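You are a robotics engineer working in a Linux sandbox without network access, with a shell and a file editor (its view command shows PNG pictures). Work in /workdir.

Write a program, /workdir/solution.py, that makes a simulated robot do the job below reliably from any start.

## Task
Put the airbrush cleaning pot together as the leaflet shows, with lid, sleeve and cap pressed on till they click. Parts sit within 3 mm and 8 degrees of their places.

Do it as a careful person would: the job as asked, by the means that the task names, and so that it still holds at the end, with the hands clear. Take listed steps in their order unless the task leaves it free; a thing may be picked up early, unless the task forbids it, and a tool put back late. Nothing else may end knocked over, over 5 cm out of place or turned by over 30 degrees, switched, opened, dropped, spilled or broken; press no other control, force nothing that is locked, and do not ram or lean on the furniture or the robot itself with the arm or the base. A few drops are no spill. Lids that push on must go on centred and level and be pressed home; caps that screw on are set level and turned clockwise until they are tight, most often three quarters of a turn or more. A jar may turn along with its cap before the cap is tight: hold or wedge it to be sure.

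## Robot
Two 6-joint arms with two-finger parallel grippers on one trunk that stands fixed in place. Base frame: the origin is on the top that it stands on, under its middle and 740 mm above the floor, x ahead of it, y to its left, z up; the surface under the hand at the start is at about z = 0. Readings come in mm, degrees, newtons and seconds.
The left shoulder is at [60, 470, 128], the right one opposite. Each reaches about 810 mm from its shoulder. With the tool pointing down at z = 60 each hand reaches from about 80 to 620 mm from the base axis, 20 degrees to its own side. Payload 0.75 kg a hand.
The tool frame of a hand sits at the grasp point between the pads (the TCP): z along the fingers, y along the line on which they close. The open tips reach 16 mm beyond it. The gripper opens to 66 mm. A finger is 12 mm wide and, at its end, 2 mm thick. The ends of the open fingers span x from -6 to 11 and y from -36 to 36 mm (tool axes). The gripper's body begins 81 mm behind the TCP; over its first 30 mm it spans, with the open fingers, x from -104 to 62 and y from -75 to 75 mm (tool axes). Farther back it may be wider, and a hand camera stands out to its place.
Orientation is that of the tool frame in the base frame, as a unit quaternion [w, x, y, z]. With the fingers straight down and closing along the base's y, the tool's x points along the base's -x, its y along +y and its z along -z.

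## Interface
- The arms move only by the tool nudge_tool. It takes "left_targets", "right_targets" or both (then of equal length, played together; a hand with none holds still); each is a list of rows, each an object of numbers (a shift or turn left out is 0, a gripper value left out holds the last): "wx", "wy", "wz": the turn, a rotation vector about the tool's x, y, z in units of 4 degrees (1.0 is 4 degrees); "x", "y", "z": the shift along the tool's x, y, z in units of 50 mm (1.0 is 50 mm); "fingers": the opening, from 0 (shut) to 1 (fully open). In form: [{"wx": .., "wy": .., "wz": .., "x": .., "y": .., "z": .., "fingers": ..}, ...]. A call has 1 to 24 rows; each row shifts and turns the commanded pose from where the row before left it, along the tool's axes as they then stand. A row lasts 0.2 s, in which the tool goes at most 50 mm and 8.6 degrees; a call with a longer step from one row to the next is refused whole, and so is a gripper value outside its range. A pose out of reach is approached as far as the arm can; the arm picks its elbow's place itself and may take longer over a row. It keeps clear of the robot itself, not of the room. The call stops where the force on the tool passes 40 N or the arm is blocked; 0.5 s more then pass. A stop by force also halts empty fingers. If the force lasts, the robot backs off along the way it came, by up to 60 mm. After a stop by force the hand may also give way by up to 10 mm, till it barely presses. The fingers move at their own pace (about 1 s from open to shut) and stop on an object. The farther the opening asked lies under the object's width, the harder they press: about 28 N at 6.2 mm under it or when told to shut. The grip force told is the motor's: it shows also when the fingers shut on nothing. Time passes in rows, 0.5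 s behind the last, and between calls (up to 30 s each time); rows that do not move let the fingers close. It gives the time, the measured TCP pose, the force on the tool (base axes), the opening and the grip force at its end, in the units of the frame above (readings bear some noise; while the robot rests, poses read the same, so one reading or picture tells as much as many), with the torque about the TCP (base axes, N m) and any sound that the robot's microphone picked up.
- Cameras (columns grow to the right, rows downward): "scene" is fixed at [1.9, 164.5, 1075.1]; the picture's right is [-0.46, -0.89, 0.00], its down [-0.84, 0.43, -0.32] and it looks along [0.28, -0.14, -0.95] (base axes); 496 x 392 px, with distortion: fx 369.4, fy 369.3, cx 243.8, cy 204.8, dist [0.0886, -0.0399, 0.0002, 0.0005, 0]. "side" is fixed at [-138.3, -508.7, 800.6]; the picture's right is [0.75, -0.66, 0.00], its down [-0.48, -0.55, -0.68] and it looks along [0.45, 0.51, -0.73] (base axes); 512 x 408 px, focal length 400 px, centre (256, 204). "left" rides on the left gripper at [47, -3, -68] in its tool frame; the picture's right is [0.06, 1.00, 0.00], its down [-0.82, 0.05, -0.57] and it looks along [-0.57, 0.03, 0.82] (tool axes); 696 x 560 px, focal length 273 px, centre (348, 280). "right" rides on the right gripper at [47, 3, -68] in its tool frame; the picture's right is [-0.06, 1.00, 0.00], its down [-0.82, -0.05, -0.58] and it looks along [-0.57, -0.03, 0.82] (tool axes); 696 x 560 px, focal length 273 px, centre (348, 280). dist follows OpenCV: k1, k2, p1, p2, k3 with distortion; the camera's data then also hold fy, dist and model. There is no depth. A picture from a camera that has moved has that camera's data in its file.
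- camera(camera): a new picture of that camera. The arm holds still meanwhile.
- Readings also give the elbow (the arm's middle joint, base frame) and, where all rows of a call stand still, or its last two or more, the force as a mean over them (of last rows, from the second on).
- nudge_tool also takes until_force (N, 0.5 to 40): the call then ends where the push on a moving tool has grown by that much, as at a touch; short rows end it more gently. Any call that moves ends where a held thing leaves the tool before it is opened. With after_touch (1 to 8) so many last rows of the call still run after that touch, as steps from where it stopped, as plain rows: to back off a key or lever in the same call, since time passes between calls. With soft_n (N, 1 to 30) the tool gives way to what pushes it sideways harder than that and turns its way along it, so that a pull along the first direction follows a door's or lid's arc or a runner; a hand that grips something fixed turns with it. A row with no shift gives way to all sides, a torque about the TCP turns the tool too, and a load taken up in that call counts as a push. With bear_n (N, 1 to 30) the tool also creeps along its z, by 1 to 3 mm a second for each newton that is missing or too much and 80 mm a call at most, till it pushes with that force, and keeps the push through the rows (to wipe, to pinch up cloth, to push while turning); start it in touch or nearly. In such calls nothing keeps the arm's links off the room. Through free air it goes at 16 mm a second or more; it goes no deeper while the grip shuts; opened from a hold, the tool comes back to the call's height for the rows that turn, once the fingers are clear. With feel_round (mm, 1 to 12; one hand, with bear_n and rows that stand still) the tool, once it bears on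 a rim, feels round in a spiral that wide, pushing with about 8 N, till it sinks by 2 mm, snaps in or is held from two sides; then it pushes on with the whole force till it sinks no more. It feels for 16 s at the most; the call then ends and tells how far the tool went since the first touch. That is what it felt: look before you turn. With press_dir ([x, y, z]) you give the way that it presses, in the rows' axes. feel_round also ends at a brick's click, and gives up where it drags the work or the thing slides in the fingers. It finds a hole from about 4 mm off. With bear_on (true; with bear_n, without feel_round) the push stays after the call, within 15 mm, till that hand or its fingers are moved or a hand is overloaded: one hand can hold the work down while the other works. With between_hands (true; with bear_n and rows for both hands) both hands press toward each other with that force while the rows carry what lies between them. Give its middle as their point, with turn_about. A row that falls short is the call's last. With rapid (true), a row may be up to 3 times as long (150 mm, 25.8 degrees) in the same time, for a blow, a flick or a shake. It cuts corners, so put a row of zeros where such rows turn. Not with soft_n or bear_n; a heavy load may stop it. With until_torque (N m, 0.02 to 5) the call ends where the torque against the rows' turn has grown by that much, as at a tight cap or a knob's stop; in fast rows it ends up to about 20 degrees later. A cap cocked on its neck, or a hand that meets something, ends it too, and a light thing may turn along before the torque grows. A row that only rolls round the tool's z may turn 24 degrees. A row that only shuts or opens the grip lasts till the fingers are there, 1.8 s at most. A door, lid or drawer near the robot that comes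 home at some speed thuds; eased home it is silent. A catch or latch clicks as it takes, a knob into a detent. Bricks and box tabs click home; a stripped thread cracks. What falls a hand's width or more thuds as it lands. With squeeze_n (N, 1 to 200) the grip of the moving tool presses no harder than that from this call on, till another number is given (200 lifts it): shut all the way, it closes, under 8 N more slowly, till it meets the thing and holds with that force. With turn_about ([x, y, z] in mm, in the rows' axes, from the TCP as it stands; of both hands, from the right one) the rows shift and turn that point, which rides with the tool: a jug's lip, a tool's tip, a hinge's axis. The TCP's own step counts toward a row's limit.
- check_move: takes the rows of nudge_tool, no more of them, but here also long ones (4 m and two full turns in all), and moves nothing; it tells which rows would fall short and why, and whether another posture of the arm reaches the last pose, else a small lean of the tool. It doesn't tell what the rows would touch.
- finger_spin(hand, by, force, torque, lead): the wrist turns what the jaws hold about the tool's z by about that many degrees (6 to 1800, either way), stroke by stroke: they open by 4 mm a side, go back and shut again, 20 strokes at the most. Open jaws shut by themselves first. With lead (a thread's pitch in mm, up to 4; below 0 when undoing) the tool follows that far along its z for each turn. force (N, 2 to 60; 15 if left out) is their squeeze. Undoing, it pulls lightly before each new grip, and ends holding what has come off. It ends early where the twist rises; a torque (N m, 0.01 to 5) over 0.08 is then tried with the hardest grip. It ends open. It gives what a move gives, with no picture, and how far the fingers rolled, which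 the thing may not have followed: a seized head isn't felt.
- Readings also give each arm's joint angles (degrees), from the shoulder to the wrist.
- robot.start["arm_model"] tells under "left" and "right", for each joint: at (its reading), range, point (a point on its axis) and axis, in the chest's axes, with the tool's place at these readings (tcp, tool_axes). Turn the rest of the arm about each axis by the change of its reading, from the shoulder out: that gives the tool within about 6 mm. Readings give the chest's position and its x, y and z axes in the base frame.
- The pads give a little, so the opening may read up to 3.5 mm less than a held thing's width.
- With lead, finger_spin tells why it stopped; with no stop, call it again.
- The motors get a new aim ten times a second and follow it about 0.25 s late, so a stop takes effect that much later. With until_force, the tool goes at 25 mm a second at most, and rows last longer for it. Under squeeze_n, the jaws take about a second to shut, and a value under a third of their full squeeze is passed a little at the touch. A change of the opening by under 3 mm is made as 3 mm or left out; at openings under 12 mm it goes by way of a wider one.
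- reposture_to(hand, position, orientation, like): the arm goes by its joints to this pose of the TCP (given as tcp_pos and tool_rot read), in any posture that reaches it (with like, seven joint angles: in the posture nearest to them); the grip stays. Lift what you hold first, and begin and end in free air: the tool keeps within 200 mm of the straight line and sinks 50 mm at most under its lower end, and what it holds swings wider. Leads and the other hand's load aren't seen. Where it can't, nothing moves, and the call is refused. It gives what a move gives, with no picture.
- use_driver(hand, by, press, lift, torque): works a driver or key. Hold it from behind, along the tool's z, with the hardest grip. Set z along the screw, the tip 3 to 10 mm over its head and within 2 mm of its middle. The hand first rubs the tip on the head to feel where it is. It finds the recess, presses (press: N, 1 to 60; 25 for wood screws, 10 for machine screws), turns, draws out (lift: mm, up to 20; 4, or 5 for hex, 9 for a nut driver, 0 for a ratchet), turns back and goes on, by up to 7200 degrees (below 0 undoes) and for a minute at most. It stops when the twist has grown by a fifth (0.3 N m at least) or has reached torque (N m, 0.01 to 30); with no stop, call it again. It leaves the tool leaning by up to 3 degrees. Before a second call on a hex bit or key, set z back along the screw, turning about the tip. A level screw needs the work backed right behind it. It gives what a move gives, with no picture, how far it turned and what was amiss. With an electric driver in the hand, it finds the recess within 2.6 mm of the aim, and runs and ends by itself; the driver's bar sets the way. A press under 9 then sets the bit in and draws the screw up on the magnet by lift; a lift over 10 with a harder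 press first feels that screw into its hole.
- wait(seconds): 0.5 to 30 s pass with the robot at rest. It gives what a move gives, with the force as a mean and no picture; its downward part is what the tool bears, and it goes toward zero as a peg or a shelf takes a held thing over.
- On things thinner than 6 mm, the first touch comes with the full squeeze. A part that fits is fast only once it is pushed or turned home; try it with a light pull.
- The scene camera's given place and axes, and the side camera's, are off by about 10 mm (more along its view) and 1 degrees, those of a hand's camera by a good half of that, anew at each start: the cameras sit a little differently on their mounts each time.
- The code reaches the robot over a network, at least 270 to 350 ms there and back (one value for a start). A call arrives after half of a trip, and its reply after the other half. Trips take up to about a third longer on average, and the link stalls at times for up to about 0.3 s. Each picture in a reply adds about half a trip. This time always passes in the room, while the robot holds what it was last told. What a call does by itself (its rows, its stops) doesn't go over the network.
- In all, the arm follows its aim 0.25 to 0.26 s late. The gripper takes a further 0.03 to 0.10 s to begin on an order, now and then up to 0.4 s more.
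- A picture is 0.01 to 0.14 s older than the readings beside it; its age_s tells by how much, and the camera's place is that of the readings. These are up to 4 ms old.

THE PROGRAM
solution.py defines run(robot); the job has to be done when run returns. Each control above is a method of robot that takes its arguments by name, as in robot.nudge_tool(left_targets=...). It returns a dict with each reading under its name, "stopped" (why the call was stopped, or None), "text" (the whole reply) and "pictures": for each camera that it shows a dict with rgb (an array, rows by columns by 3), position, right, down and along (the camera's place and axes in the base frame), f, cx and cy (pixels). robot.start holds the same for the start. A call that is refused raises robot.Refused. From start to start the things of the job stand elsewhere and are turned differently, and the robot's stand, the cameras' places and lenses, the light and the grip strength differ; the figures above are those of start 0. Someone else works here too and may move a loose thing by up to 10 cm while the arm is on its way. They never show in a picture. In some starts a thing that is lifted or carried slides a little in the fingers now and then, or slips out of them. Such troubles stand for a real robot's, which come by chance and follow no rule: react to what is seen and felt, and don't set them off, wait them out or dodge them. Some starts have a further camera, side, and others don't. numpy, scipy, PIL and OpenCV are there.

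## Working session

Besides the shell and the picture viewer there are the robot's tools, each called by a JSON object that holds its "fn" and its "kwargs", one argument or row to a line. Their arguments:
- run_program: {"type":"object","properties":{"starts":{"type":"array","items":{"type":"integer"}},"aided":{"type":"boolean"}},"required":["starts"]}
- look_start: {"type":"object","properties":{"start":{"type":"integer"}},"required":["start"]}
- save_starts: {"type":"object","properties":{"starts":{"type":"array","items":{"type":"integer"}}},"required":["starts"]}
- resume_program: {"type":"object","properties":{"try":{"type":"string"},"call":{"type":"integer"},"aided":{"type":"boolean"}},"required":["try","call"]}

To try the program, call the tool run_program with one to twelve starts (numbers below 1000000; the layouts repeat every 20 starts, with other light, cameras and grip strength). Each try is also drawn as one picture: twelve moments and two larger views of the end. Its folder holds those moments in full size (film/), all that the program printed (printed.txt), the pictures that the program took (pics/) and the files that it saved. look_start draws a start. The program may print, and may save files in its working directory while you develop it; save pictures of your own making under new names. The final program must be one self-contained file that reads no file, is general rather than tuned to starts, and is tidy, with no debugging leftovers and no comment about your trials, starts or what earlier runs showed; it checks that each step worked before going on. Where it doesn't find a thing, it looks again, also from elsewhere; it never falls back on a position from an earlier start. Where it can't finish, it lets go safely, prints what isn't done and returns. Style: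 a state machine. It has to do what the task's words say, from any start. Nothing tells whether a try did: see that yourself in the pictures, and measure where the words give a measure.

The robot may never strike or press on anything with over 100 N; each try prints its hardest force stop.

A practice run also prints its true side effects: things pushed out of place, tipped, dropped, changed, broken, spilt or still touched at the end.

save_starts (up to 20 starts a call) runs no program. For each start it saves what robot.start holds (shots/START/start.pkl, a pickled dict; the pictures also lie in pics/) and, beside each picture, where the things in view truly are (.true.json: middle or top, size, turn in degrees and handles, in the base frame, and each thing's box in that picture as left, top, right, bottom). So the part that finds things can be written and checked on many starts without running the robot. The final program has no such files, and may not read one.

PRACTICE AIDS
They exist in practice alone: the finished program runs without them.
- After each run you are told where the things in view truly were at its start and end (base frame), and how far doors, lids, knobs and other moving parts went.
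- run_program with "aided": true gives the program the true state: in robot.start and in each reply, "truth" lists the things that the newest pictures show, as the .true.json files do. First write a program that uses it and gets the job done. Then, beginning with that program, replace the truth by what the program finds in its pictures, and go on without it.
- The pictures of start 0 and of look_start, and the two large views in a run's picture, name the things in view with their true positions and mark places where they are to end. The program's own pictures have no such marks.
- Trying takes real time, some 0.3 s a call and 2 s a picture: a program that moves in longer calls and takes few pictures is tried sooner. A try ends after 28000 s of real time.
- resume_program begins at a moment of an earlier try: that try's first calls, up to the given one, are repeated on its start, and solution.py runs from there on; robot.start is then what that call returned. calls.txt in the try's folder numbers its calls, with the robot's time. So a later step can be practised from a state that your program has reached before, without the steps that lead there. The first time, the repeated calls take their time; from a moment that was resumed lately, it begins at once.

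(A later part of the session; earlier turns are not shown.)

```bash
cd /workdir; ls; ls src my; wc -l src/*; grep CONTACT runs/028_start6/log.txt; cat my/patch.py
```

```text
my
pics
runs
shots
solution.py
src
src_024
start0
my:
a.png
a1.py
a2.py
a3.py
a4.py
a5.py
a6.py
a7.py
b.png
b1.py
base.py
big.py
build.py
c.py
c1.py
c2.py
c3.py
dev.py
devtools.py
e1.py
e2.py
e3.py
e4.py
e5.py
ed.py
fing.py
fm.npy
g1.py
g2.py
g3.py
h1.py
h2.py
h3.py
k1.py
ld.py
lg.sh
lv.py
m0.png
m12.png
m18.png
m6.png
mont.py
mounts.pkl
old_job.py
p1.py
patch.py
pk.py
poses10.pkl
poses15.pkl
poses4.pkl
q1.py
q2.py
q3.py
r1.sh
s15.txt
sheet.py
shp.py
slam.py
t1.py
tr.py
v.py

src:
a_geometry.py
b_chain.py
c_camera.py
d_calibration.py
e_arm.py
f_parts.py
g_finding.py
h_planning.py
i_job.py
  100 src/a_geometry.py
   83 src/b_chain.py
  235 src/c_camera.py
  149 src/d_calibration.py
  169 src/e_arm.py
  143 src/f_parts.py
  179 src/g_finding.py
  277 src/h_planning.py
  516 src/i_job.py
 1851 total
CONTACT [ 1.   -0.12 14.37 -0.08 -0.29  0.05] [ 1.18 -0.08 14.35 -0.04 -0.11  0.03]
CONTACT [ 0.25  1.45 14.52  0.19 -0.21  0.27] [ 0.42  1.79 14.52  0.25 -0.12  0.12]
CONTACT [ 0.17 -0.37 14.29  0.05 -0.08 -0.28] [-0.05 -0.46 14.36  0.03 -0.17 -0.27]
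CONTACT [ 0.94  0.22 14.64  0.03 -0.19  0.02] [ 0.51 -0.01 14.46 -0.01  0.08  0.2 ]
CONTACT [ 0.14  0.83 14.31 -0.06 -0.29 -0.04] [ 0.01 -0.74 14.31 -0.05 -0.29  1.02]
_lower=Arm.lower
def lower(self,target,point,rim):
    _lower(self,target,point,rim)
    job=DEVS['job']
    if job.part is REST and job.held is not None and job.height()>13.5:
        before=deviation(inverse(job.goal()) @ self.tool @ job.held)
        held,places=job.held,dict(job.room.places); self.relax=lambda:None
        job.measure(); del self.relax
        log('CONTACT',before,deviation(inverse(job.goal()) @ self.tool @ job.held))
Arm.lower=lower
def run(robot):
    job,state=resumed(robot); DEVS['job']=job
    job.release=job.finish=lambda:None
    job.release.__name__='end'
    job.AIMS=[(0,0)]*6
    job.plan.turn_back=lambda:sys.exit()
    for _ in range(5):
        if job.insert()!=job.insert: break
```

```bash
cd /workdir; cat src/i_job.py
```

```text
# ---------------------------------------------------------------------------- looking and reaching

# Places over the board's middle (x, y toward the arm's side, z), azimuth, lean and roll of the first pictures.
SURVEY = np.array([(0, 230, 200, 40, -10, 0), (-20, 190, 145, -20, -22, 8), (40, 130, 150, 55, 15, -10),
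                   (-40, 70, 150, -35, 10, 0), (20, 10, 190, 0, 25, 12), (-10, -20, 160, 35, 40, 0),
                   (30, 110, 200, 10, -6, -10)])
# Places, in the board's axes, that are looked at in turn for a thing that is missing.
SWEEP = [(0, 0), (0, 220), (0, -220), (-170, 130), (-170, -130), (40, 420), (40, -420), (130, 120), (130, -120)]
ON_JAR = (3, 3, 1.0, 0.6, 0.6, 3)
SHIFTED = (2, 2, 1.0, 0.1, 0.1, 0.2)
IN_SEAT = (0.7, 0.7, 4, 3, 3, 3)


class Worker:
    """Knows where the things are and what is in the hand, and keeps that up to date."""

    def __init__(self, robot):
        self.link = Link(robot)
        self.arms = [Arm(self.link, side) for side in SIDES]
        self.room = self.part = self.plan = self.held = None
        self.done, self.lost, self.placed = [], {}, False

    @property
    def pot(self):
        """The part by which the pot is known."""
        return LID if self.done or self.placed else JAR

    def free_arms(self):
        return [arm for arm in self.arms if self.held is None or arm is not self.plan.arm]

    def move(self, arm, target):
        load = None if arm in self.free_arms() else (self.part, self.held)
        arm.follow(self.room.route(arm, target, load), 0.7 if load else 1.0, pause=2)

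    def park(self, *arms):
        for arm in arms:
            target = pose((260, 410 * arm.way, 260), hand_axes(-20 * arm.way))
            if gap(arm.tool, target)[0] < 30:
                continue
            if self.room:
                self.move(arm, target)
            else:
                arm.line(shifted(arm.tool, EZ * max(0, 260 - arm.tool[2, 3])))
                arm.follow([arm.rig.joints(target)])

    def look_round(self, arm, middle, rise):
        """Takes pictures of the board from many postures, and finds from them how the camera sits on the hand."""
        readings, pictures = [], []
        for x, y, z, azimuth, lean, roll in SURVEY:
            place = np.array([middle[0] + x, middle[1] + arm.way * y, z + rise])
            axes = hand_axes(heading(place - arm.chain.shoulder) + arm.way * azimuth, lean) @ about(0, arm.way * roll)
            arm.follow([arm.rig.joints(pose(place, axes))], pause=2)
            readings.append(read_pose(self.link.reply, arm.side))
            pictures.append(self.link.picture(arm.side))
        self.park(arm)
        arm.rig.fit_readings(readings, pictures)
        views = [View(picture, arm.rig) for picture in pictures]
        if not arm.rig.fit_fingers(views):
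            raise Trouble(f"the {arm.side} camera does not show its fingers")
        return views

    def look_at(self, point, distance, **wishes):
        """A view of a point from a free hand."""
        arm, tool = self.room.viewpoint(self.free_arms(), point, distance, **wishes)
        if arm.opening < OPEN - 4:
            arm.fingers(OPEN)
        self.move(arm, tool)
        return arm.look()

    def lose(self, part, place=None):
        """Notes that a thing has to be looked for.  The pot still counts as standing in the way."""
        self.lost[part] = apply(self.room.places[part] if place is None else place, part.middle)
        if part is not self.pot:
            self.room.places.pop(part, None)

    def note(self, part, place):
        self.lost.pop(part, None)
        if part is LID and part is self.pot:
            self.room.move_pot(place, self.done)
        else:
            self.room.places[part] = place

    def seek(self, part, views, near, reach):
        """Notes where the views show a thing within reach of a point.  False if they do not."""
        room = self.room
        if part is LID and part is self.pot:
            place = search(part, views, room.board, near, reach, rise=STEPS[LID].seat[2])
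        else:
            place = search(part, views, room.board, near, reach, room.others(part))
        if place is not None:
            self.note(part, place)
        return place is not None

    def spot(self, part, view):
        """Sharpens a loose thing's pose from a close view.  If it is gone, it counts as lost."""
        before, others = self.room.places[part], self.room.others(part)
        place, share = fit(part, before, [view], STANDING, others)
        colour = colour_match(part, place, [view], others)
        show("spot", part, place, [view], others, share, colour, *gap(place, before))  # DEV
        if plausible(part, share - 0.05, colour):
            self.note(part, place)
        elif not self.seek(part, [view], before[:3, 3], 130):
            self.lose(part)

    def locate(self, part):
        """Looks for a lost thing: twice where it was last, then all over the bench."""
        last, views = self.room.board.under(self.lost[part]), []
        for point in [last, last] + [apply(self.room.board.frame, np.r_[place, 0]) for place in SWEEP]:
            try:
                views.append(self.look_at(point + EZ * 20, 250, unlike=views[-1:], through=(JAR,)))
            except Trouble:
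                continue
            if len(views) > 1 and self.seek(part, views[-3:], point, 200):
                return
        raise Trouble(f"the {part.name} was not found")

    def shape(self):
        """The held part's shape in the grip."""
        step = STEPS[self.part]
        return Squashed(self.part, min(1, (self.plan.arm.opening + 0.7) / step.width)) if step.soft else self.part

    def gripping(self):
        width = STEPS[self.part].width
        return 0.55 * width < self.plan.arm.opening < width + 3.5

    def check_hold(self, views):
        """Updates the held part's pose in the hand; the first view is that hand's own."""
        if not self.gripping():
            raise Trouble(f"the {self.part.name} is not in the hand")
        shape, tool, others = self.shape(), views[0].tool, self.room.others()
        spread = (1.5, 0.3, 1.5, 0.3, 4, 0.3) if self.part is REST else (1.5, 0.3, 1.5, 1, 4, 3)
        fits = [fit(shape, self.held, views, spread, others, tool, 5)]
        if fits[0][1] < 0.8:
            pivots = pose(FINGERTIPS, about(1, np.arange(-24, 25, 3))) @ pose(-FINGERTIPS)
            shifts = level_grid((0, 0), 9, 1.0, 0).reshape(-1, 3)[:, [0, 2, 1]] @ tool[:3, :3].T
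            for place in Matcher(shape, views, others).best(tool @ pivots @ self.held, shifts)[:3]:
                fits.append(fit(shape, inverse(tool) @ place, views, spread, others, tool, 4))
        held, share = max(fits, key=lambda found: found[1])
        for view in views: show("held", shape, tool @ held, [view], others, [round(f[1], 2) for f in fits], deviation(self.grasp0 @ held), self.plan.arm.opening, self.link.reply[self.plan.arm.side + "_grip_force"])  # DEV
        if share < 0.4:
            raise Trouble(f"the {self.part.name} does not show as it was gripped")
        self.held = held

    def check_pot(self, views, extra=()):
        """Updates the pose of the lid, once it is on the jar, and of all that is joined to it."""
        before, others = self.room.places[LID], self.room.others(LID) + list(extra)
        fits = [fit(LID, before, views, ON_JAR, others, reach=10)]
        if fits[0][1] < 0.8:
            turned = before @ pose(axes=about(2, np.arange(-20, 21, 4)))
            for place in Matcher(LID, views, others).best(turned, level_grid((0, 0), 15, 1.5, 0).reshape(-1, 3))[:2]:
                fits.append(fit(LID, place, views, ON_JAR, others))
        place, share = max(fits, key=lambda found: found[1])
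        show("lid", LID, place, views, others, [round(f[1], 2) for f in fits], deviation(inverse(before) @ place))  # DEV
        if share < 0.55:
            self.lose(LID)
            raise Trouble("the pot is not where it was")
        self.note(LID, place)

    def measure(self):
        """Looks with both hands at the held part and its seat.  The lid, which both see, ties the views together."""
        arm, room = self.plan.arm, self.room
        arm.relax()
        views = own, side = arm.look(), room.other(arm).look()
        side.screens = [(Hand(arm.opening), own.tool)]
        if self.part is LID:
            self.check_hold([own])
            lid, others = own.tool @ self.held, room.others()
        else:
            load = (self.shape(), own.tool @ self.held)
            self.check_pot(views, [load])
            others = room.others(LID) + [load]
            lid = fit(LID, room.places[LID], [own], SHIFTED, others, reach=5)[0]
            self.note(LID, lid)
        seen, share = fit(LID, lid, [side], (4, 4, 3, 0.6, 0.6, 0.6), others, reach=10)
        show("side", LID, seen, [side], others, share, deviation(inverse(lid) @ seen))  # DEV
        if share > 0.55:
            side.correct(lid @ inverse(seen))
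        if self.part is not LID:
            self.check_hold(views if share > 0.55 else [own])
            return
        jar, share = fit(JAR, room.places[JAR], [side], (4, 4, 1.5, 0.4, 0.4, 1), others + [(LID, lid)])
        show("jar", JAR, jar, [side], others + [(LID, lid)], share, deviation(inverse(room.places[JAR]) @ jar))  # DEV
        if share < 0.45:
            self.lose(JAR)
            raise Trouble("the jar is not where it was")
        self.note(JAR, jar)

    def seats(self):
        """The poses in which the part would be in its place.  The lid is turned as the leaflet shows it."""
        step = STEPS[self.part]
        base = self.room.places[step.base]
        if self.part is LID:
            return pose(base[:3, 3] + step.seat, self.room.board.frame[:3, :3] @ about(2, np.array([-90.0])))
        return base @ pose(step.seat, about(2, np.arange(0, 360, self.part.symmetry or 10.0)))

    def seat(self, part, like):
        """The part's pose in its place, turned as nearly as may be like the given one."""
        step = STEPS[part]
        base = self.room.places[step.base]
        spin = heading(like[:3, 0]) - heading(base[:3, 0])
        return base @ pose(step.seat, about(2, 180 * np.round(spin / 180) if part is REST else spin))

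    def goal(self):
        """The pose that the held part is to come to."""
        if self.plan.aside:
            return self.plan.goal
        return self.seat(self.part, self.plan.goal @ self.plan.grasp @ self.held)

    def tool_at(self, height, offset=(0, 0)):
        """The tool's pose that holds the part so high over its goal."""
        return shifted(self.goal(), np.r_[offset, height]) @ inverse(self.held)

    def height(self):
        """How high the held part is over its goal."""
        return (self.plan.arm.tool @ self.held)[2, 3] - self.goal()[2, 3]

    def proudness(self, part, views):
        """How far the views show a part to stand proud of its seat; infinite if it is not in the seat at all."""
        others = self.room.others(part)
        seat = self.seat(part, self.room.places[part])
        spread = (3, 3, 3, 2, 2, 5) if part is LID else IN_SEAT
        fits = [fit(part, shifted(seat, EZ * rise), views, spread, others, reach=6) for rise in (0, 4, 8)]
        place, share = max(fits, key=lambda found: found[1])
        miss = inverse(seat) @ place
        show("sits", part, place, views, others, [round(f[1], 2) for f in fits], deviation(miss))  # DEV
        if share < 0.55 or angle_between(miss[:3, 2], EZ) > 7 or miss[2, 3] > STEPS[part].entry - 2:
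            return np.inf
        if part is LID:
            self.room.move_pot(fit(LID, shifted(place, EZ * -miss[2, 3]), views, ON_JAR, others)[0], self.done)
        return miss[2, 3]

    def examine(self, part):
        """Looks at a part in its seat, from up to three sides if need be, and tells how proud it stands."""
        places, views = self.room.places, []
        for _ in range(3):
            top = apply(places[part], EZ * part.height * 0.8)
            views.append(self.look_at(top, 150, lean=25, unlike=views, through=(part,)))
            if part is not LID:
                self.check_pot(views[-1:])
                places[part] = self.seat(part, places[part])
            proud = self.proudness(part, views[-1:])
            if np.isfinite(proud):
                break
        return proud


# ---------------------------------------------------------------------------- the job

class Job(Worker):
    """The state machine: each state is a method that returns the next one."""

    MOST_TROUBLES, MOST_PICKS, MOST_PRESSES = 14, 7, 3
    AIMS = [(0, 0)] * 4 + [(0.5, 0), (-0.5, 0), (0, 0.5), (0, -0.5)] + [(0, 0)] * 2 + [(1, 0), (-1, 0), (0, 1), (0, -1)]

    def __init__(self, robot):
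        super().__init__(robot)
        self.troubles = self.picks = self.landings = self.presses = self.clicks = 0
        self.proud, self.shunned = 0.0, []

    def work(self, state):
        while state:
            checkpoint(self, state)  # DEV
            try:
                state = state()
            except (Trouble, ValueError, cv2.error) as trouble:
                log("TROUBLE", repr(trouble), "" if isinstance(trouble, Trouble) else traceback.format_exc())  # DEV
                print(f"{state.__name__}: {trouble}")
                self.troubles += 1
                state = self.recover if self.troubles < self.MOST_TROUBLES else self.finish

    def survey(self):
        """Calibrates the arms and cameras on the board, and finds the things on it."""
        self.park(*self.arms)
        middle = Board([View(self.link.picture("scene"))]).middle
        views = [view for arm in self.arms for view in self.look_round(arm, middle, 12 * (self.troubles % 4))]
        if not Calibration([arm.rig for arm in self.arms], middle).fit(views):
            raise Trouble("the pictures of the board do not agree")
        self.room = Room(Board(views), self.arms)
        board = self.room.board
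        for part in (JAR, *STEPS):
            if not any(self.seek(part, latest, board.middle, board.HALF + 60) for latest in (views, views[7:])):
                self.lost[part] = board.middle
        return self.find

    def find(self):
        """Finds the pot and the part that is due, if they are lost."""
        self.part = next((part for part in STEPS if part not in self.done), None)
        for part in (self.pot, self.part):
            if part in self.lost:
                self.locate(part)
        if self.held is not None:
            self.park(*self.free_arms())
            return self.carry
        return self.check if self.placed else self.approach if self.part else self.inspect

    def approach(self):
        """Plans the grasp, and looks at the part from just above it."""
        part, room = self.part, self.room
        if self.picks >= self.MOST_PICKS:
            return self.finish
        if part is LID:
            self.spot(JAR, self.look_at(apply(room.places[JAR], EZ * 70), 170, lean=10, through=(JAR,)))
        for _ in range(4):
            if self.pot in self.lost or part in self.lost:
                return self.find
            before = room.places[part]
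            self.plan = plan = make_plan(room, part, self.seats(), self.shunned)
            log("plan", part.name, plan.arm.side, plan.cost, plan.aside, describe(plan.arm, before @ plan.grasp), describe(plan.arm, plan.goal @ plan.grasp))  # DEV
            self.park(room.other(plan.arm))
            self.move(plan.arm, shifted(before @ plan.grasp, EZ * 38))
            plan.arm.fingers(OPEN)
            self.spot(part, plan.arm.look())
            if part in room.places and max(gap(before, room.places[part])) < 6:
                return self.pick
        raise Trouble(f"the {part.name} does not stay where it is seen")

    def pick(self):
        part, step, arm = self.part, STEPS[self.part], self.plan.arm
        place = self.plan.origin = self.room.places[part]
        target = place @ self.plan.grasp
        self.picks, self.landings = self.picks + 1, 0
        arm.fingers(step.opening)
        arm.line(shifted(target, EZ * 14), 0.5)
        arm.settle(shifted(target, EZ * 14), within=(1.5, 1.5, 4))
        arm.line(shifted(target, EZ * 1.5), 0.3)
        miss = arm.settle(target, within=(1.2, 1.2, 1.2))
        if size(miss) < 4:
            arm.fingers(0, step.squeeze)
        log("grip", miss, arm.opening, self.link.reply[arm.side + "_grip_force"], arm.force)  # DEV
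        if not self.gripping():
            self.shunned.append((arm.side, target))
            self.lose(part)
            raise Trouble(f"the fingers have missed the {part.name}")
        self.held = inverse(arm.tool) @ self.room.places.pop(part)
        if not part.symmetry:
            self.held = self.held @ pose(axes=about(2, heading(self.held[1, :3]) - 90))
        self.held[1, 3] -= apply(self.held, EZ * step.grip)[1]
        self.grasp0 = inverse(self.held)  # DEV
        arm.line(shifted(arm.tool, EZ * 40), 0.4, pause=2)
        self.check_hold([arm.look()])
        return self.carry

    def carry(self):
        arm = self.plan.arm
        self.move(arm, self.tool_at(30 if self.plan.aside else STEPS[self.part].clear + 26))
        view = arm.look()
        self.check_hold([view])
        if self.plan.aside:
            return self.set_down
        if self.part is not LID:
            self.check_pot([view], [(self.shape(), view.tool @ self.held)])
        return self.aim

    def set_down(self):
        """Lays the part on the board, to take it again in another way."""
        arm = self.plan.arm
        arm.line(self.tool_at(6), 0.3)
        arm.lower(self.tool_at(0), self.held[:3, 3], 0)
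        self.let_go(arm.tool @ self.held)
        self.note(self.part, self.plan.goal)
        return self.approach

    def aim(self):
        """Brings the other hand's camera up, and the part close over its seat."""
        step, arm, room = STEPS[self.part], self.plan.arm, self.room
        mouth = apply(self.goal(), EZ * (step.entry + 4))
        watcher, tool = room.viewpoint([room.other(arm)], mouth, 190 if self.part is LID else 150, 25,
                                       unlike=[arm], through=(LID, JAR))
        log("watch", describe(watcher, tool), size((tool @ watcher.rig.mount())[:3, 3] - mouth))  # DEV
        watcher.fingers(OPEN)
        self.move(watcher, tool)
        arm.line(self.tool_at(step.clear + 10), 0.3, pause=2)
        self.clicks = self.link.clicks
        return self.insert

    def insert(self):
        """Lowers the part into its seat.  Where it lands on the rim, it is lifted to be measured again."""
        step, arm = STEPS[self.part], self.plan.arm
        where = lambda: deviation(inverse(self.goal()) @ arm.tool @ self.held)  # DEV
        self.measure()
        foot = self.held[:3, 3]
        arm.lower(self.tool_at(0, self.AIMS[self.landings]), foot, step.entry)
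        M = np.array(DEVS["trace"])[:, :3] + (*self.AIMS[self.landings], 0); k = np.argmax(M[:, 2] < step.entry + 0.5)  # DEV
        log("peck", self.AIMS[self.landings], len(M), *M[max(k - 1, 0):k + 2], "end", where(), arm.force)  # DEV
        while 3 < (height := self.height()) < step.entry - 0.2:
            arm.push(foot, range(6, min(19, step.squeeze + 1), 4), lambda: self.height() < height - 1.5)
            log("pushed", where(), arm.force)  # DEV
            if self.height() > height - 1.5:
                break
            arm.lower(shifted(arm.tool, EZ * -self.height()), foot, step.entry)
            log("lowered", where(), arm.force)  # DEV
        if self.height() < step.entry - 4.5:
            return self.release
        arm.line(shifted(arm.tool, EZ * (step.clear + 10 - self.height())), 0.2, pause=2)
        self.landings += 1
        if self.landings < len(self.AIMS):
            return self.insert
        self.shunned.append((arm.side, self.plan.origin @ self.plan.grasp))
        self.plan.turn_back()
        raise Trouble(f"the {self.part.name} does not go into its place")

    def let_go(self, place):
        """Opens the fingers and draws them away.  If something keeps them from opening, they rise a little first."""
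        step, arm = STEPS[self.part], self.plan.arm
        for _ in range(4):
            gripped = arm.opening
            arm.relax()
            arm.fingers(step.opening)
            if arm.opening > step.width + 2:
                break
            log("JAM", arm.opening)  # DEV
            arm.fingers(gripped, 5)
            arm.line(shifted(arm.tool, EZ * 3), 0.2)
        else:
            raise Trouble(f"the fingers do not come off the {self.part.name}")
        self.held, self.room.places[self.part] = None, place
        arm.line(arm.tool @ pose(EZ * -24), 0.5)
        arm.line(shifted(arm.tool, EZ * 25), 0.7)

    def release(self):
        """Lets the part go in its seat.  The light pot has followed the hand sideways."""
        part, arm, room = self.part, self.plan.arm, self.room
        place, seat = arm.tool @ self.held, self.goal()
        drift = (place[:3, 3] - seat[:3, 3]) * (1, 1, 0)
        self.let_go(shifted(seat, drift))
        room.move_pot(shifted(room.places[LID], drift * (part is not LID)), self.done)
        self.placed = True
        self.park(room.other(arm))
        return self.check

    def check(self):
        """Sees how the part sits.  It has to be pressed if it stands proud, or has not clicked."""
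        part = self.part
        self.proud = self.examine(part)
        truth(self)  # DEV
        if np.isinf(self.proud):
            self.placed, self.presses = False, 0
            self.lose(part)
            raise Trouble(f"the {part.name} does not sit in its place")
        if self.proud > 2 or STEPS[part].clicks and self.link.clicks == self.clicks:
            return self.press if self.presses < self.MOST_PRESSES else self.finish
        return self.tick_off

    def press(self):
        """Presses the part home with the fingertips; one that clicks ever harder until it does."""
        part, step, room = self.part, STEPS[self.part], self.room
        height, opening = step.press
        arm, tool, tip = room.press_pose(part, apply(room.places[part], EZ * height), opening)
        log("press", arm.side, describe(arm, tool))  # DEV
        self.presses += 1
        self.park(room.other(arm))
        self.move(arm, shifted(tool, EZ * 35))
        arm.fingers(OPEN)
        self.check_pot([arm.look()])
        tool = shifted(tool, apply(self.seat(part, room.places[part]), EZ * height) - apply(tool, tip))
        arm.fingers(opening, 10)
        arm.line(shifted(tool, EZ * (self.proud + 12)), 0.3)
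        arm.lower(tool, tip, self.proud + 1)
        log("touch", apply(arm.tool, tip) - apply(tool, tip), arm.force)  # DEV
        if step.clicks:
            arm.push(tip, range(12, 36 + 6 * self.presses, 6), lambda: self.link.clicks > self.clicks)
        else:
            arm.push(tip, range(4, 4 + 6 * self.presses, 3), lambda: apply(arm.tool, tip)[2] < apply(tool, tip)[2] + 0.5)
        log("pressed", apply(arm.tool, tip) - apply(tool, tip), arm.force)  # DEV
        arm.line(shifted(tool, EZ * 35), 0.3)
        return self.check

    def tick_off(self):
        print(f"the {self.part.name} is in its place")
        self.done.append(self.part)
        self.picks, self.presses, self.placed, self.shunned = 0, 0, False, []
        return self.find

    def inspect(self):
        """Sees that the parts which the hands have worked beside still sit in their places."""
        for part in (SLEEVE, REST):
            if self.examine(part) > 2.5:
                self.done.remove(part)
                self.part, self.placed, self.clicks = part, True, self.link.clicks
                return self.check
        return self.finish

    def recover(self):
        """After a step that has failed: sees what is still in the hand, and gets the hands clear."""
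        self.link.call("wait", seconds=1.0)
        if not self.room:
            return self.survey
        if self.held is not None and not self.gripping():
            self.lose(self.part, self.plan.arm.tool @ self.held)
            self.held = None
        for arm in self.arms:
            if self.room.clearance(arm, arm.joints[None], arm.opening)[0] < 15 or arm not in self.free_arms():
                if arm in self.free_arms():
                    arm.fingers(arm.opening + 10)
                arm.line(shifted(arm.tool, EZ * 30), 0.4)
        return self.find

    def finish(self):
        """Lays down what is still in the hand, draws the arms back, and tells what is not done."""
        try:
            if self.held is not None:
                self.plan.turn_back()
                self.park(*self.free_arms())
                self.move(self.plan.arm, self.tool_at(30))
                self.set_down()
            self.park(*self.arms)
        except Trouble as trouble:
            print(f"the arms are not drawn back: {trouble}")
        left = [part.name for part in STEPS if part not in self.done]
        print("not done: " + ", ".join(left) if left else "the pot is put together")
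        truth(self)  # DEV


def run(robot):
    job = Job(robot)
    job.work(job.survey)
```

```bash
cd /workdir; cat src/a_geometry.py src/b_chain.py src/e_arm.py
```

```text
"""Puts the airbrush cleaning pot together: lid, inlet sleeve, rest, felt filter, cap.

Lengths are in mm and angles in degrees.  A pose is a 4 x 4 matrix in the base frame.
"""
import itertools
from dataclasses import dataclass
from functools import cached_property

import cv2
import numpy as np
from scipy.spatial.transform import Rotation

SIDES = ("left", "right")
EX, EY, EZ = np.eye(3)


# ---------------------------------------------------------------------------- geometry

def turn(vector):
    """Rotation matrix (or matrices) of a rotation vector."""
    return Rotation.from_rotvec(np.radians(vector)).as_matrix()


def turn_of(matrix):
    """Rotation vector (or vectors) of a rotation matrix."""
    return np.degrees(Rotation.from_matrix(matrix).as_rotvec())


def about(axis, angle):
    """Rotation matrix (or matrices) about axis number 0, 1 or 2."""
    angle = np.radians(angle)
    i, j = (axis + 1) % 3, (axis + 2) % 3
    matrix = np.zeros(np.shape(angle) + (3, 3))
    matrix[..., axis, axis] = 1
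    matrix[..., i, i] = matrix[..., j, j] = np.cos(angle)
    matrix[..., j, i] = np.sin(angle)
    matrix[..., i, j] = -np.sin(angle)
    return matrix


def pose(position=(0, 0, 0), axes=np.eye(3)):
    shape = np.broadcast_shapes(np.shape(position)[:-1], np.shape(axes)[:-2])
    matrix = np.zeros(shape + (4, 4))
    matrix[..., :3, :3], matrix[..., :3, 3], matrix[..., 3, 3] = axes, position, 1
    return matrix


def inverse(frame):
    axes = np.swapaxes(frame[..., :3, :3], -1, -2)
    return pose(-(axes @ frame[..., :3, 3:])[..., 0], axes)


def apply(frame, points):
    """Points (n x 3, or one) given in the frame's axes, in the axes that the frame is given in."""
    if frame.ndim > 2:
        return points @ np.swapaxes(frame[..., :3, :3], -1, -2) + frame[..., None, :3, 3]
    return points @ frame[:3, :3].T + frame[:3, 3]


def shifted(frame, shift):
    return pose(frame[..., :3, 3] + shift, frame[..., :3, :3])


def between(first, second, share):
    """The pose that lies the given share of the way from one pose to another."""
    step = turn_of(first[:3, :3].T @ second[:3, :3])
    share = np.asarray(share, float)[..., None]
    return pose(first[:3, 3] + share * (second[:3, 3] - first[:3, 3]), first[:3, :3] @ turn(share * step))


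def gap(first, second):
    """Distance and angle from one pose to another."""
    return size(second[:3, 3] - first[:3, 3]), size(turn_of(first[:3, :3].T @ second[:3, :3]))


def size(vector):
    return np.linalg.norm(vector, axis=-1)


def unit(vector):
    return vector / (size(vector)[..., None] + 1e-12)


def heading(vector):
    return np.degrees(np.arctan2(vector[..., 1], vector[..., 0]))


def wrapped(angle):
    return (angle + 180) % 360 - 180


def angle_between(first, second):
    return np.degrees(np.arccos(np.clip(np.sum(unit(first) * unit(second), -1), -1, 1)))


def hand_axes(azimuth, lean=0.0):
    """Tool axes with the fingers down and the camera facing the azimuth; leaning lowers the camera."""
    return about(2, azimuth) @ about(1, 180 - np.asarray(lean, float))


# ---------------------------------------------------------------------------- kinematics

class Chain:
    """One arm's kinematics, as its motors read them or, given a fit, as they truly are.

    A fit holds six joint offsets, the foot's shift (3) and tilt (2) and two link length errors.
    """

    JOINTS = [0, 1, 3, 4, 5, 6]
    NO_FIT = np.zeros(13)

    def __init__(self, start, side):
        model = start["arm_model"][side]
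        chest = pose(start["chest position"], np.array(start["chest axes"]).T)
        points = apply(chest, np.array(model["point"]))[self.JOINTS]
        way = np.sign(model["axis"][0][2])
        self.signs = np.array([way, 1, 1, way, 1, way])
        self.low, self.high = np.sort(np.array(model["range"])[self.JOINTS] * self.signs[:, None]).T
        self.shoulder = points[1]
        upper = points[2] - points[1]
        self.upper, self.fore = size(upper), size(points[4] - points[2])
        self.hand = size(apply(chest, np.array(model["tcp"])) - points[4])
        at = np.array(model["at"])[self.JOINTS] * self.signs
        upper = (about(2, at[0]) @ about(1, at[1])).T @ upper
        self.crook = np.degrees(np.arctan2(upper[0], upper[2]))

    def foot(self, fit):
        return pose(self.shoulder + fit[6:9], about(0, fit[9]) @ about(1, fit[10]))

    def links(self, joints, fit=NO_FIT):
        """Elbow, wrist and tool pose at these joint readings."""
        q = np.moveaxis(joints + fit[:6], -1, 0)
        foot = self.foot(fit)
        waist = foot[:3, :3] @ about(2, q[0])
        elbow = foot[:3, 3] + (waist @ about(1, q[1] + self.crook))[..., 2] * (self.upper + fit[11])
        fore = waist @ about(1, q[1] + q[2])
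        wrist = elbow + fore[..., 2] * (self.fore + fit[12])
        axes = fore @ about(2, q[3]) @ about(1, q[4]) @ about(2, q[5])
        return elbow, wrist, pose(wrist + axes[..., 2] * self.hand, axes)

    def tool(self, joints, fit=NO_FIT):
        return self.links(joints, fit)[2]

    def joints(self, tool, fit=NO_FIT):
        """Joint readings at which the tool has this pose; out of reach, the elbow comes out straight."""
        tool = inverse(self.foot(fit)) @ tool
        wrist = tool[..., :3, 3] - tool[..., :3, 2] * self.hand
        upper, fore = self.upper + fit[11], self.fore + fit[12]
        bend = np.arccos(np.clip((size(wrist) ** 2 - upper ** 2 - fore ** 2) / (2 * upper * fore), -1, 1))
        rise = np.arctan2(size(wrist[..., :2]), wrist[..., 2])
        rise -= np.arctan2(fore * np.sin(bend), upper + fore * np.cos(bend))
        q = [heading(wrist), np.degrees(rise) - self.crook, np.degrees(bend) + self.crook]
        m = np.swapaxes(about(2, q[0]) @ about(1, q[1] + q[2]), -1, -2) @ tool[..., :3, :3]
        q += [heading(m[..., :2, 2]), np.degrees(np.arccos(np.clip(m[..., 2, 2], -1, 1))),
              np.degrees(np.arctan2(m[..., 2, 1], -m[..., 2, 0]))]
        return np.stack(q, -1) - fit[:6]

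    def jacobian(self, joints, point=np.zeros(3)):
        """Shift of a point of the tool and turn of the tool for each degree of each joint (6 x 6)."""
        tools = self.tool(joints + np.vstack([np.zeros(6), np.eye(6) * 0.01]))
        places = apply(tools, np.array([point], float))[:, 0]
        return np.hstack([places[1:] - places[0], turn_of(tools[1:, :3, :3] @ tools[0, :3, :3].T)]).T / 0.01


def read_pose(reply, side):
    w, x, y, z = reply[side + "_tool_rot"]
    return pose(reply[side + "_tcp_pos"], Rotation.from_quat([x, y, z, w]).as_matrix())


def camera_pose(picture):
    axes = np.array([picture["right"], picture["down"], picture["along"]]).T
    return pose(picture["position"], Rotation.from_matrix(axes).as_matrix())


def rows_along(poses):
    """Rows for nudge_tool that lead from the first pose through the others."""
    rows = []
    for step in inverse(poses[:-1]) @ poses[1:]:
        values = np.r_[step[:3, 3] / 50, turn_of(step[:3, :3]) / 4]
        rows.append(dict(zip(("x", "y", "z", "wx", "wy", "wz"), map(float, values))))
    return rows


# ---------------------------------------------------------------------------- moving the arms

class Trouble(Exception):
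    """A step has not worked."""


class Link:
    """The robot, with its latest readings and a count of the clicks that it has heard."""

    def __init__(self, robot):
        self.robot, self.reply, self.clicks = robot, robot.start, 0

    def call(self, control, **arguments):
        try:
            reply = getattr(self.robot, control)(**arguments)
        except self.robot.Refused as refusal:
            raise Trouble(f"{control} was refused: {refusal}") from refusal
        called(control, arguments, reply)  # DEV
        if "time" in reply:
            self.reply = reply
        heard = " ".join(line for line in reply["text"].splitlines() if line.startswith("heard"))
        self.clicks += "snap" in heard or "click" in heard
        return reply

    def picture(self, camera):
        return self.call("camera", camera=camera)["pictures"][camera]


class Arm:
    """Moves one arm to true poses, making up for the droop and the friction of its joints."""

    FRICTION = np.array([0.19, 0.92, 0.42, 0.14, 0.21, 0.21])
    STIFFNESS = np.radians([140, 230, 270, 64, 130, 15]) * 1000
    DROOP = np.array([0.0, 1.3, 0.7, 0.0, 0.0, 0.0]) / 500

    def __init__(self, link, side):
        self.link, self.side, self.way = link, side, 1 if side == "left" else -1
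        self.rig = Rig(link.reply, side)
        self.chain = self.rig.chain
        self.play = np.zeros(6)
        self.aim = self.joints - self.droop(self.joints)

    @property
    def joints(self):
        return self.chain.joints(read_pose(self.link.reply, self.side))

    @property
    def tool(self):
        return self.rig.tool(self.joints)

    @property
    def camera(self):
        return self.rig.camera(self.joints)

    @property
    def opening(self):
        return self.link.reply[self.side + "_grip_width"]

    @property
    def force(self):
        return np.array(self.link.reply[self.side + "_wrist_force"])

    def droop(self, joints):
        elbow, _, tool = self.chain.links(joints)
        lever = size(tool[:2, 3] - self.chain.shoulder[:2])
        return self.DROOP * (0, lever, lever - (elbow - self.chain.shoulder) @ about(2, joints[0])[:, 0], 0, 0, 0)

    def look(self):
        return View(self.link.picture(self.side), self.rig, self.opening)

    def send(self, aims, pace=1.0, pause=0):
        """Leads the command through these joint angles."""
        path = [self.aim]
        for aim in aims:
            probes = self.chain.tool(np.linspace(path[-1], aim, 9))
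            steps = np.array([gap(*pair) for pair in zip(probes, probes[1:])]).max(0) * 8
            path += list(np.linspace(path[-1], aim, 1 + max(1, int(np.ceil(max(steps / (36, 7)) / pace))))[1:])
        path += path[-1:] * pause
        rows = rows_along(self.chain.tool(np.array(path)))
        for first in range(0, len(rows), 24):
            reply = self.link.call("nudge_tool", **{self.side + "_targets": rows[first:first + 24]})
            if reply["stopped"]:
                self.play = np.zeros(6)
                self.aim = self.joints - self.droop(self.joints)
                raise Trouble(f"the {self.side} arm was stopped: {reply['stopped']}")
        self.aim = path[-1]

    def follow(self, path, pace=1.0, pause=1):
        """Moves in free air through these joint readings."""
        aims, last, play = [], self.joints, self.play
        for joints in path:
            way = np.clip((joints - last) / 0.06, -1, 1)
            play = play + np.abs(way) * (np.sign(way) * self.FRICTION - play)
            aims.append(joints - self.droop(joints) + play)
            step, last = joints - last, joints
        self.send(aims, pace, pause)
        wound = np.clip(self.aim + self.droop(self.joints) - self.joints, -self.FRICTION, self.FRICTION)
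        self.play = np.where(np.abs(step) > 1.0, np.sign(step) * self.FRICTION, wound)
        self.aim = self.joints - self.droop(self.joints) + self.play

    def line(self, target, pace=1.0, pause=1):
        """Moves the tool straight to a pose."""
        start = self.tool
        count = 1 + int(max(np.array(gap(start, target)) / (15, 6)))
        self.follow(self.rig.joints(between(start, target, np.arange(1, count + 1) / count)), pace, pause)

    def settle(self, target, point=FINGERTIPS, within=(0.5, 0.5, 1.0), tries=8):
        """Corrects until a point of the tool is where it would be at the target pose.  Returns the miss."""
        for left in range(tries, -1, -1):
            tool = self.tool
            miss = apply(target, point) - apply(tool, point)
            twist = turn_of(target[:3, :3] @ tool[:3, :3].T)
            if not left or size(miss / within) < 1 and size(twist) < 1.0:
                return miss
            slopes = self.chain.jacobian(self.joints, point)
            if size(twist) > 0.8:
                step = np.linalg.solve(slopes, np.r_[miss, twist])
            else:
                step = np.r_[np.linalg.solve(slopes[:3, :3], miss), 0, 0, 0]
            self.follow([self.joints + step], pause=0)

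    def lower(self, target, point, rim):
        """Lets a point of the tool sink, plumb and in small steps, to where it is at the target pose.

        It lingers above the height of a rim until it is well centred, and ends early where it is held up.
        """
        goal, lag = apply(target, point), 0.0
        sinking = np.linalg.solve(self.chain.jacobian(self.joints, point), np.r_[-EZ, 0, 0, 0])
        winding = 0.7 * self.FRICTION * np.clip(sinking / 0.06, -1, 1)
        self.send([self.aim + np.where(self.play * winding < winding ** 2, winding - self.play, 0)], 0.3)
        miss = goal - apply(self.tool, point)
        DEVS["trace"] = [np.r_[-miss, 0, 0]]  # DEV
        for _ in range(90):
            height = -miss[2]
            if height < 0.3 or lag > (4 if height < rim + 1.5 else 12):
                break
            step = 0.1 if rim + 0.6 < height < rim + 3 and size(miss[:2]) > 0.45 else 1.0
            twist = turn_of(target[:3, :3] @ self.tool[:3, :3].T)
            wish = np.r_[0.4 * miss[:2], -step, 0.2 * twist]
            self.send([self.aim + np.linalg.solve(self.chain.jacobian(self.joints, point), wish)])
            miss = goal - apply(self.tool, point)
            lag = 0.0 if -miss[2] < rim + 1.5 <= height else max(0.0, lag + step - height - miss[2])
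            DEVS["trace"].append(np.r_[-miss, step, lag])  # DEV
        devdump(dict(trace=DEVS["trace"], rim=rim, joints=self.joints), "t%d.pkl" % DEVS["n"])  # DEV
        self.play = self.aim + self.droop(self.joints) - self.joints

    def relax(self):
        """Unwinds the joints, which creep on for as long as they strain against their friction."""
        self.play = np.zeros(6)
        self.send([self.joints - self.droop(self.joints)], 0.4)

    def fingers(self, opening, squeeze=200):
        self.link.call("nudge_tool", **{self.side + "_targets": [{"fingers": min(opening / OPEN, 1)}]}, squeeze_n=squeeze)

    def push(self, point, forces, enough):
        """Pushes a point of the tool straight down, ever harder until it is enough, and eases off again.

        Each joint is wound up by as much as it gives under its share of the force, so the hand does not slide.
        """
        joints = self.joints
        slack = joints - self.droop(joints)
        winding = -np.degrees(self.chain.jacobian(joints, point)[2]) / self.STIFFNESS
        for force in forces:
            self.send([slack + force * winding], 0.2, pause=2)
            log("     push", force, self.force, self.joints - joints, self.link.clicks)  # DEV
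            if enough() or size(self.force) > 35:
                break
        self.relax()
```

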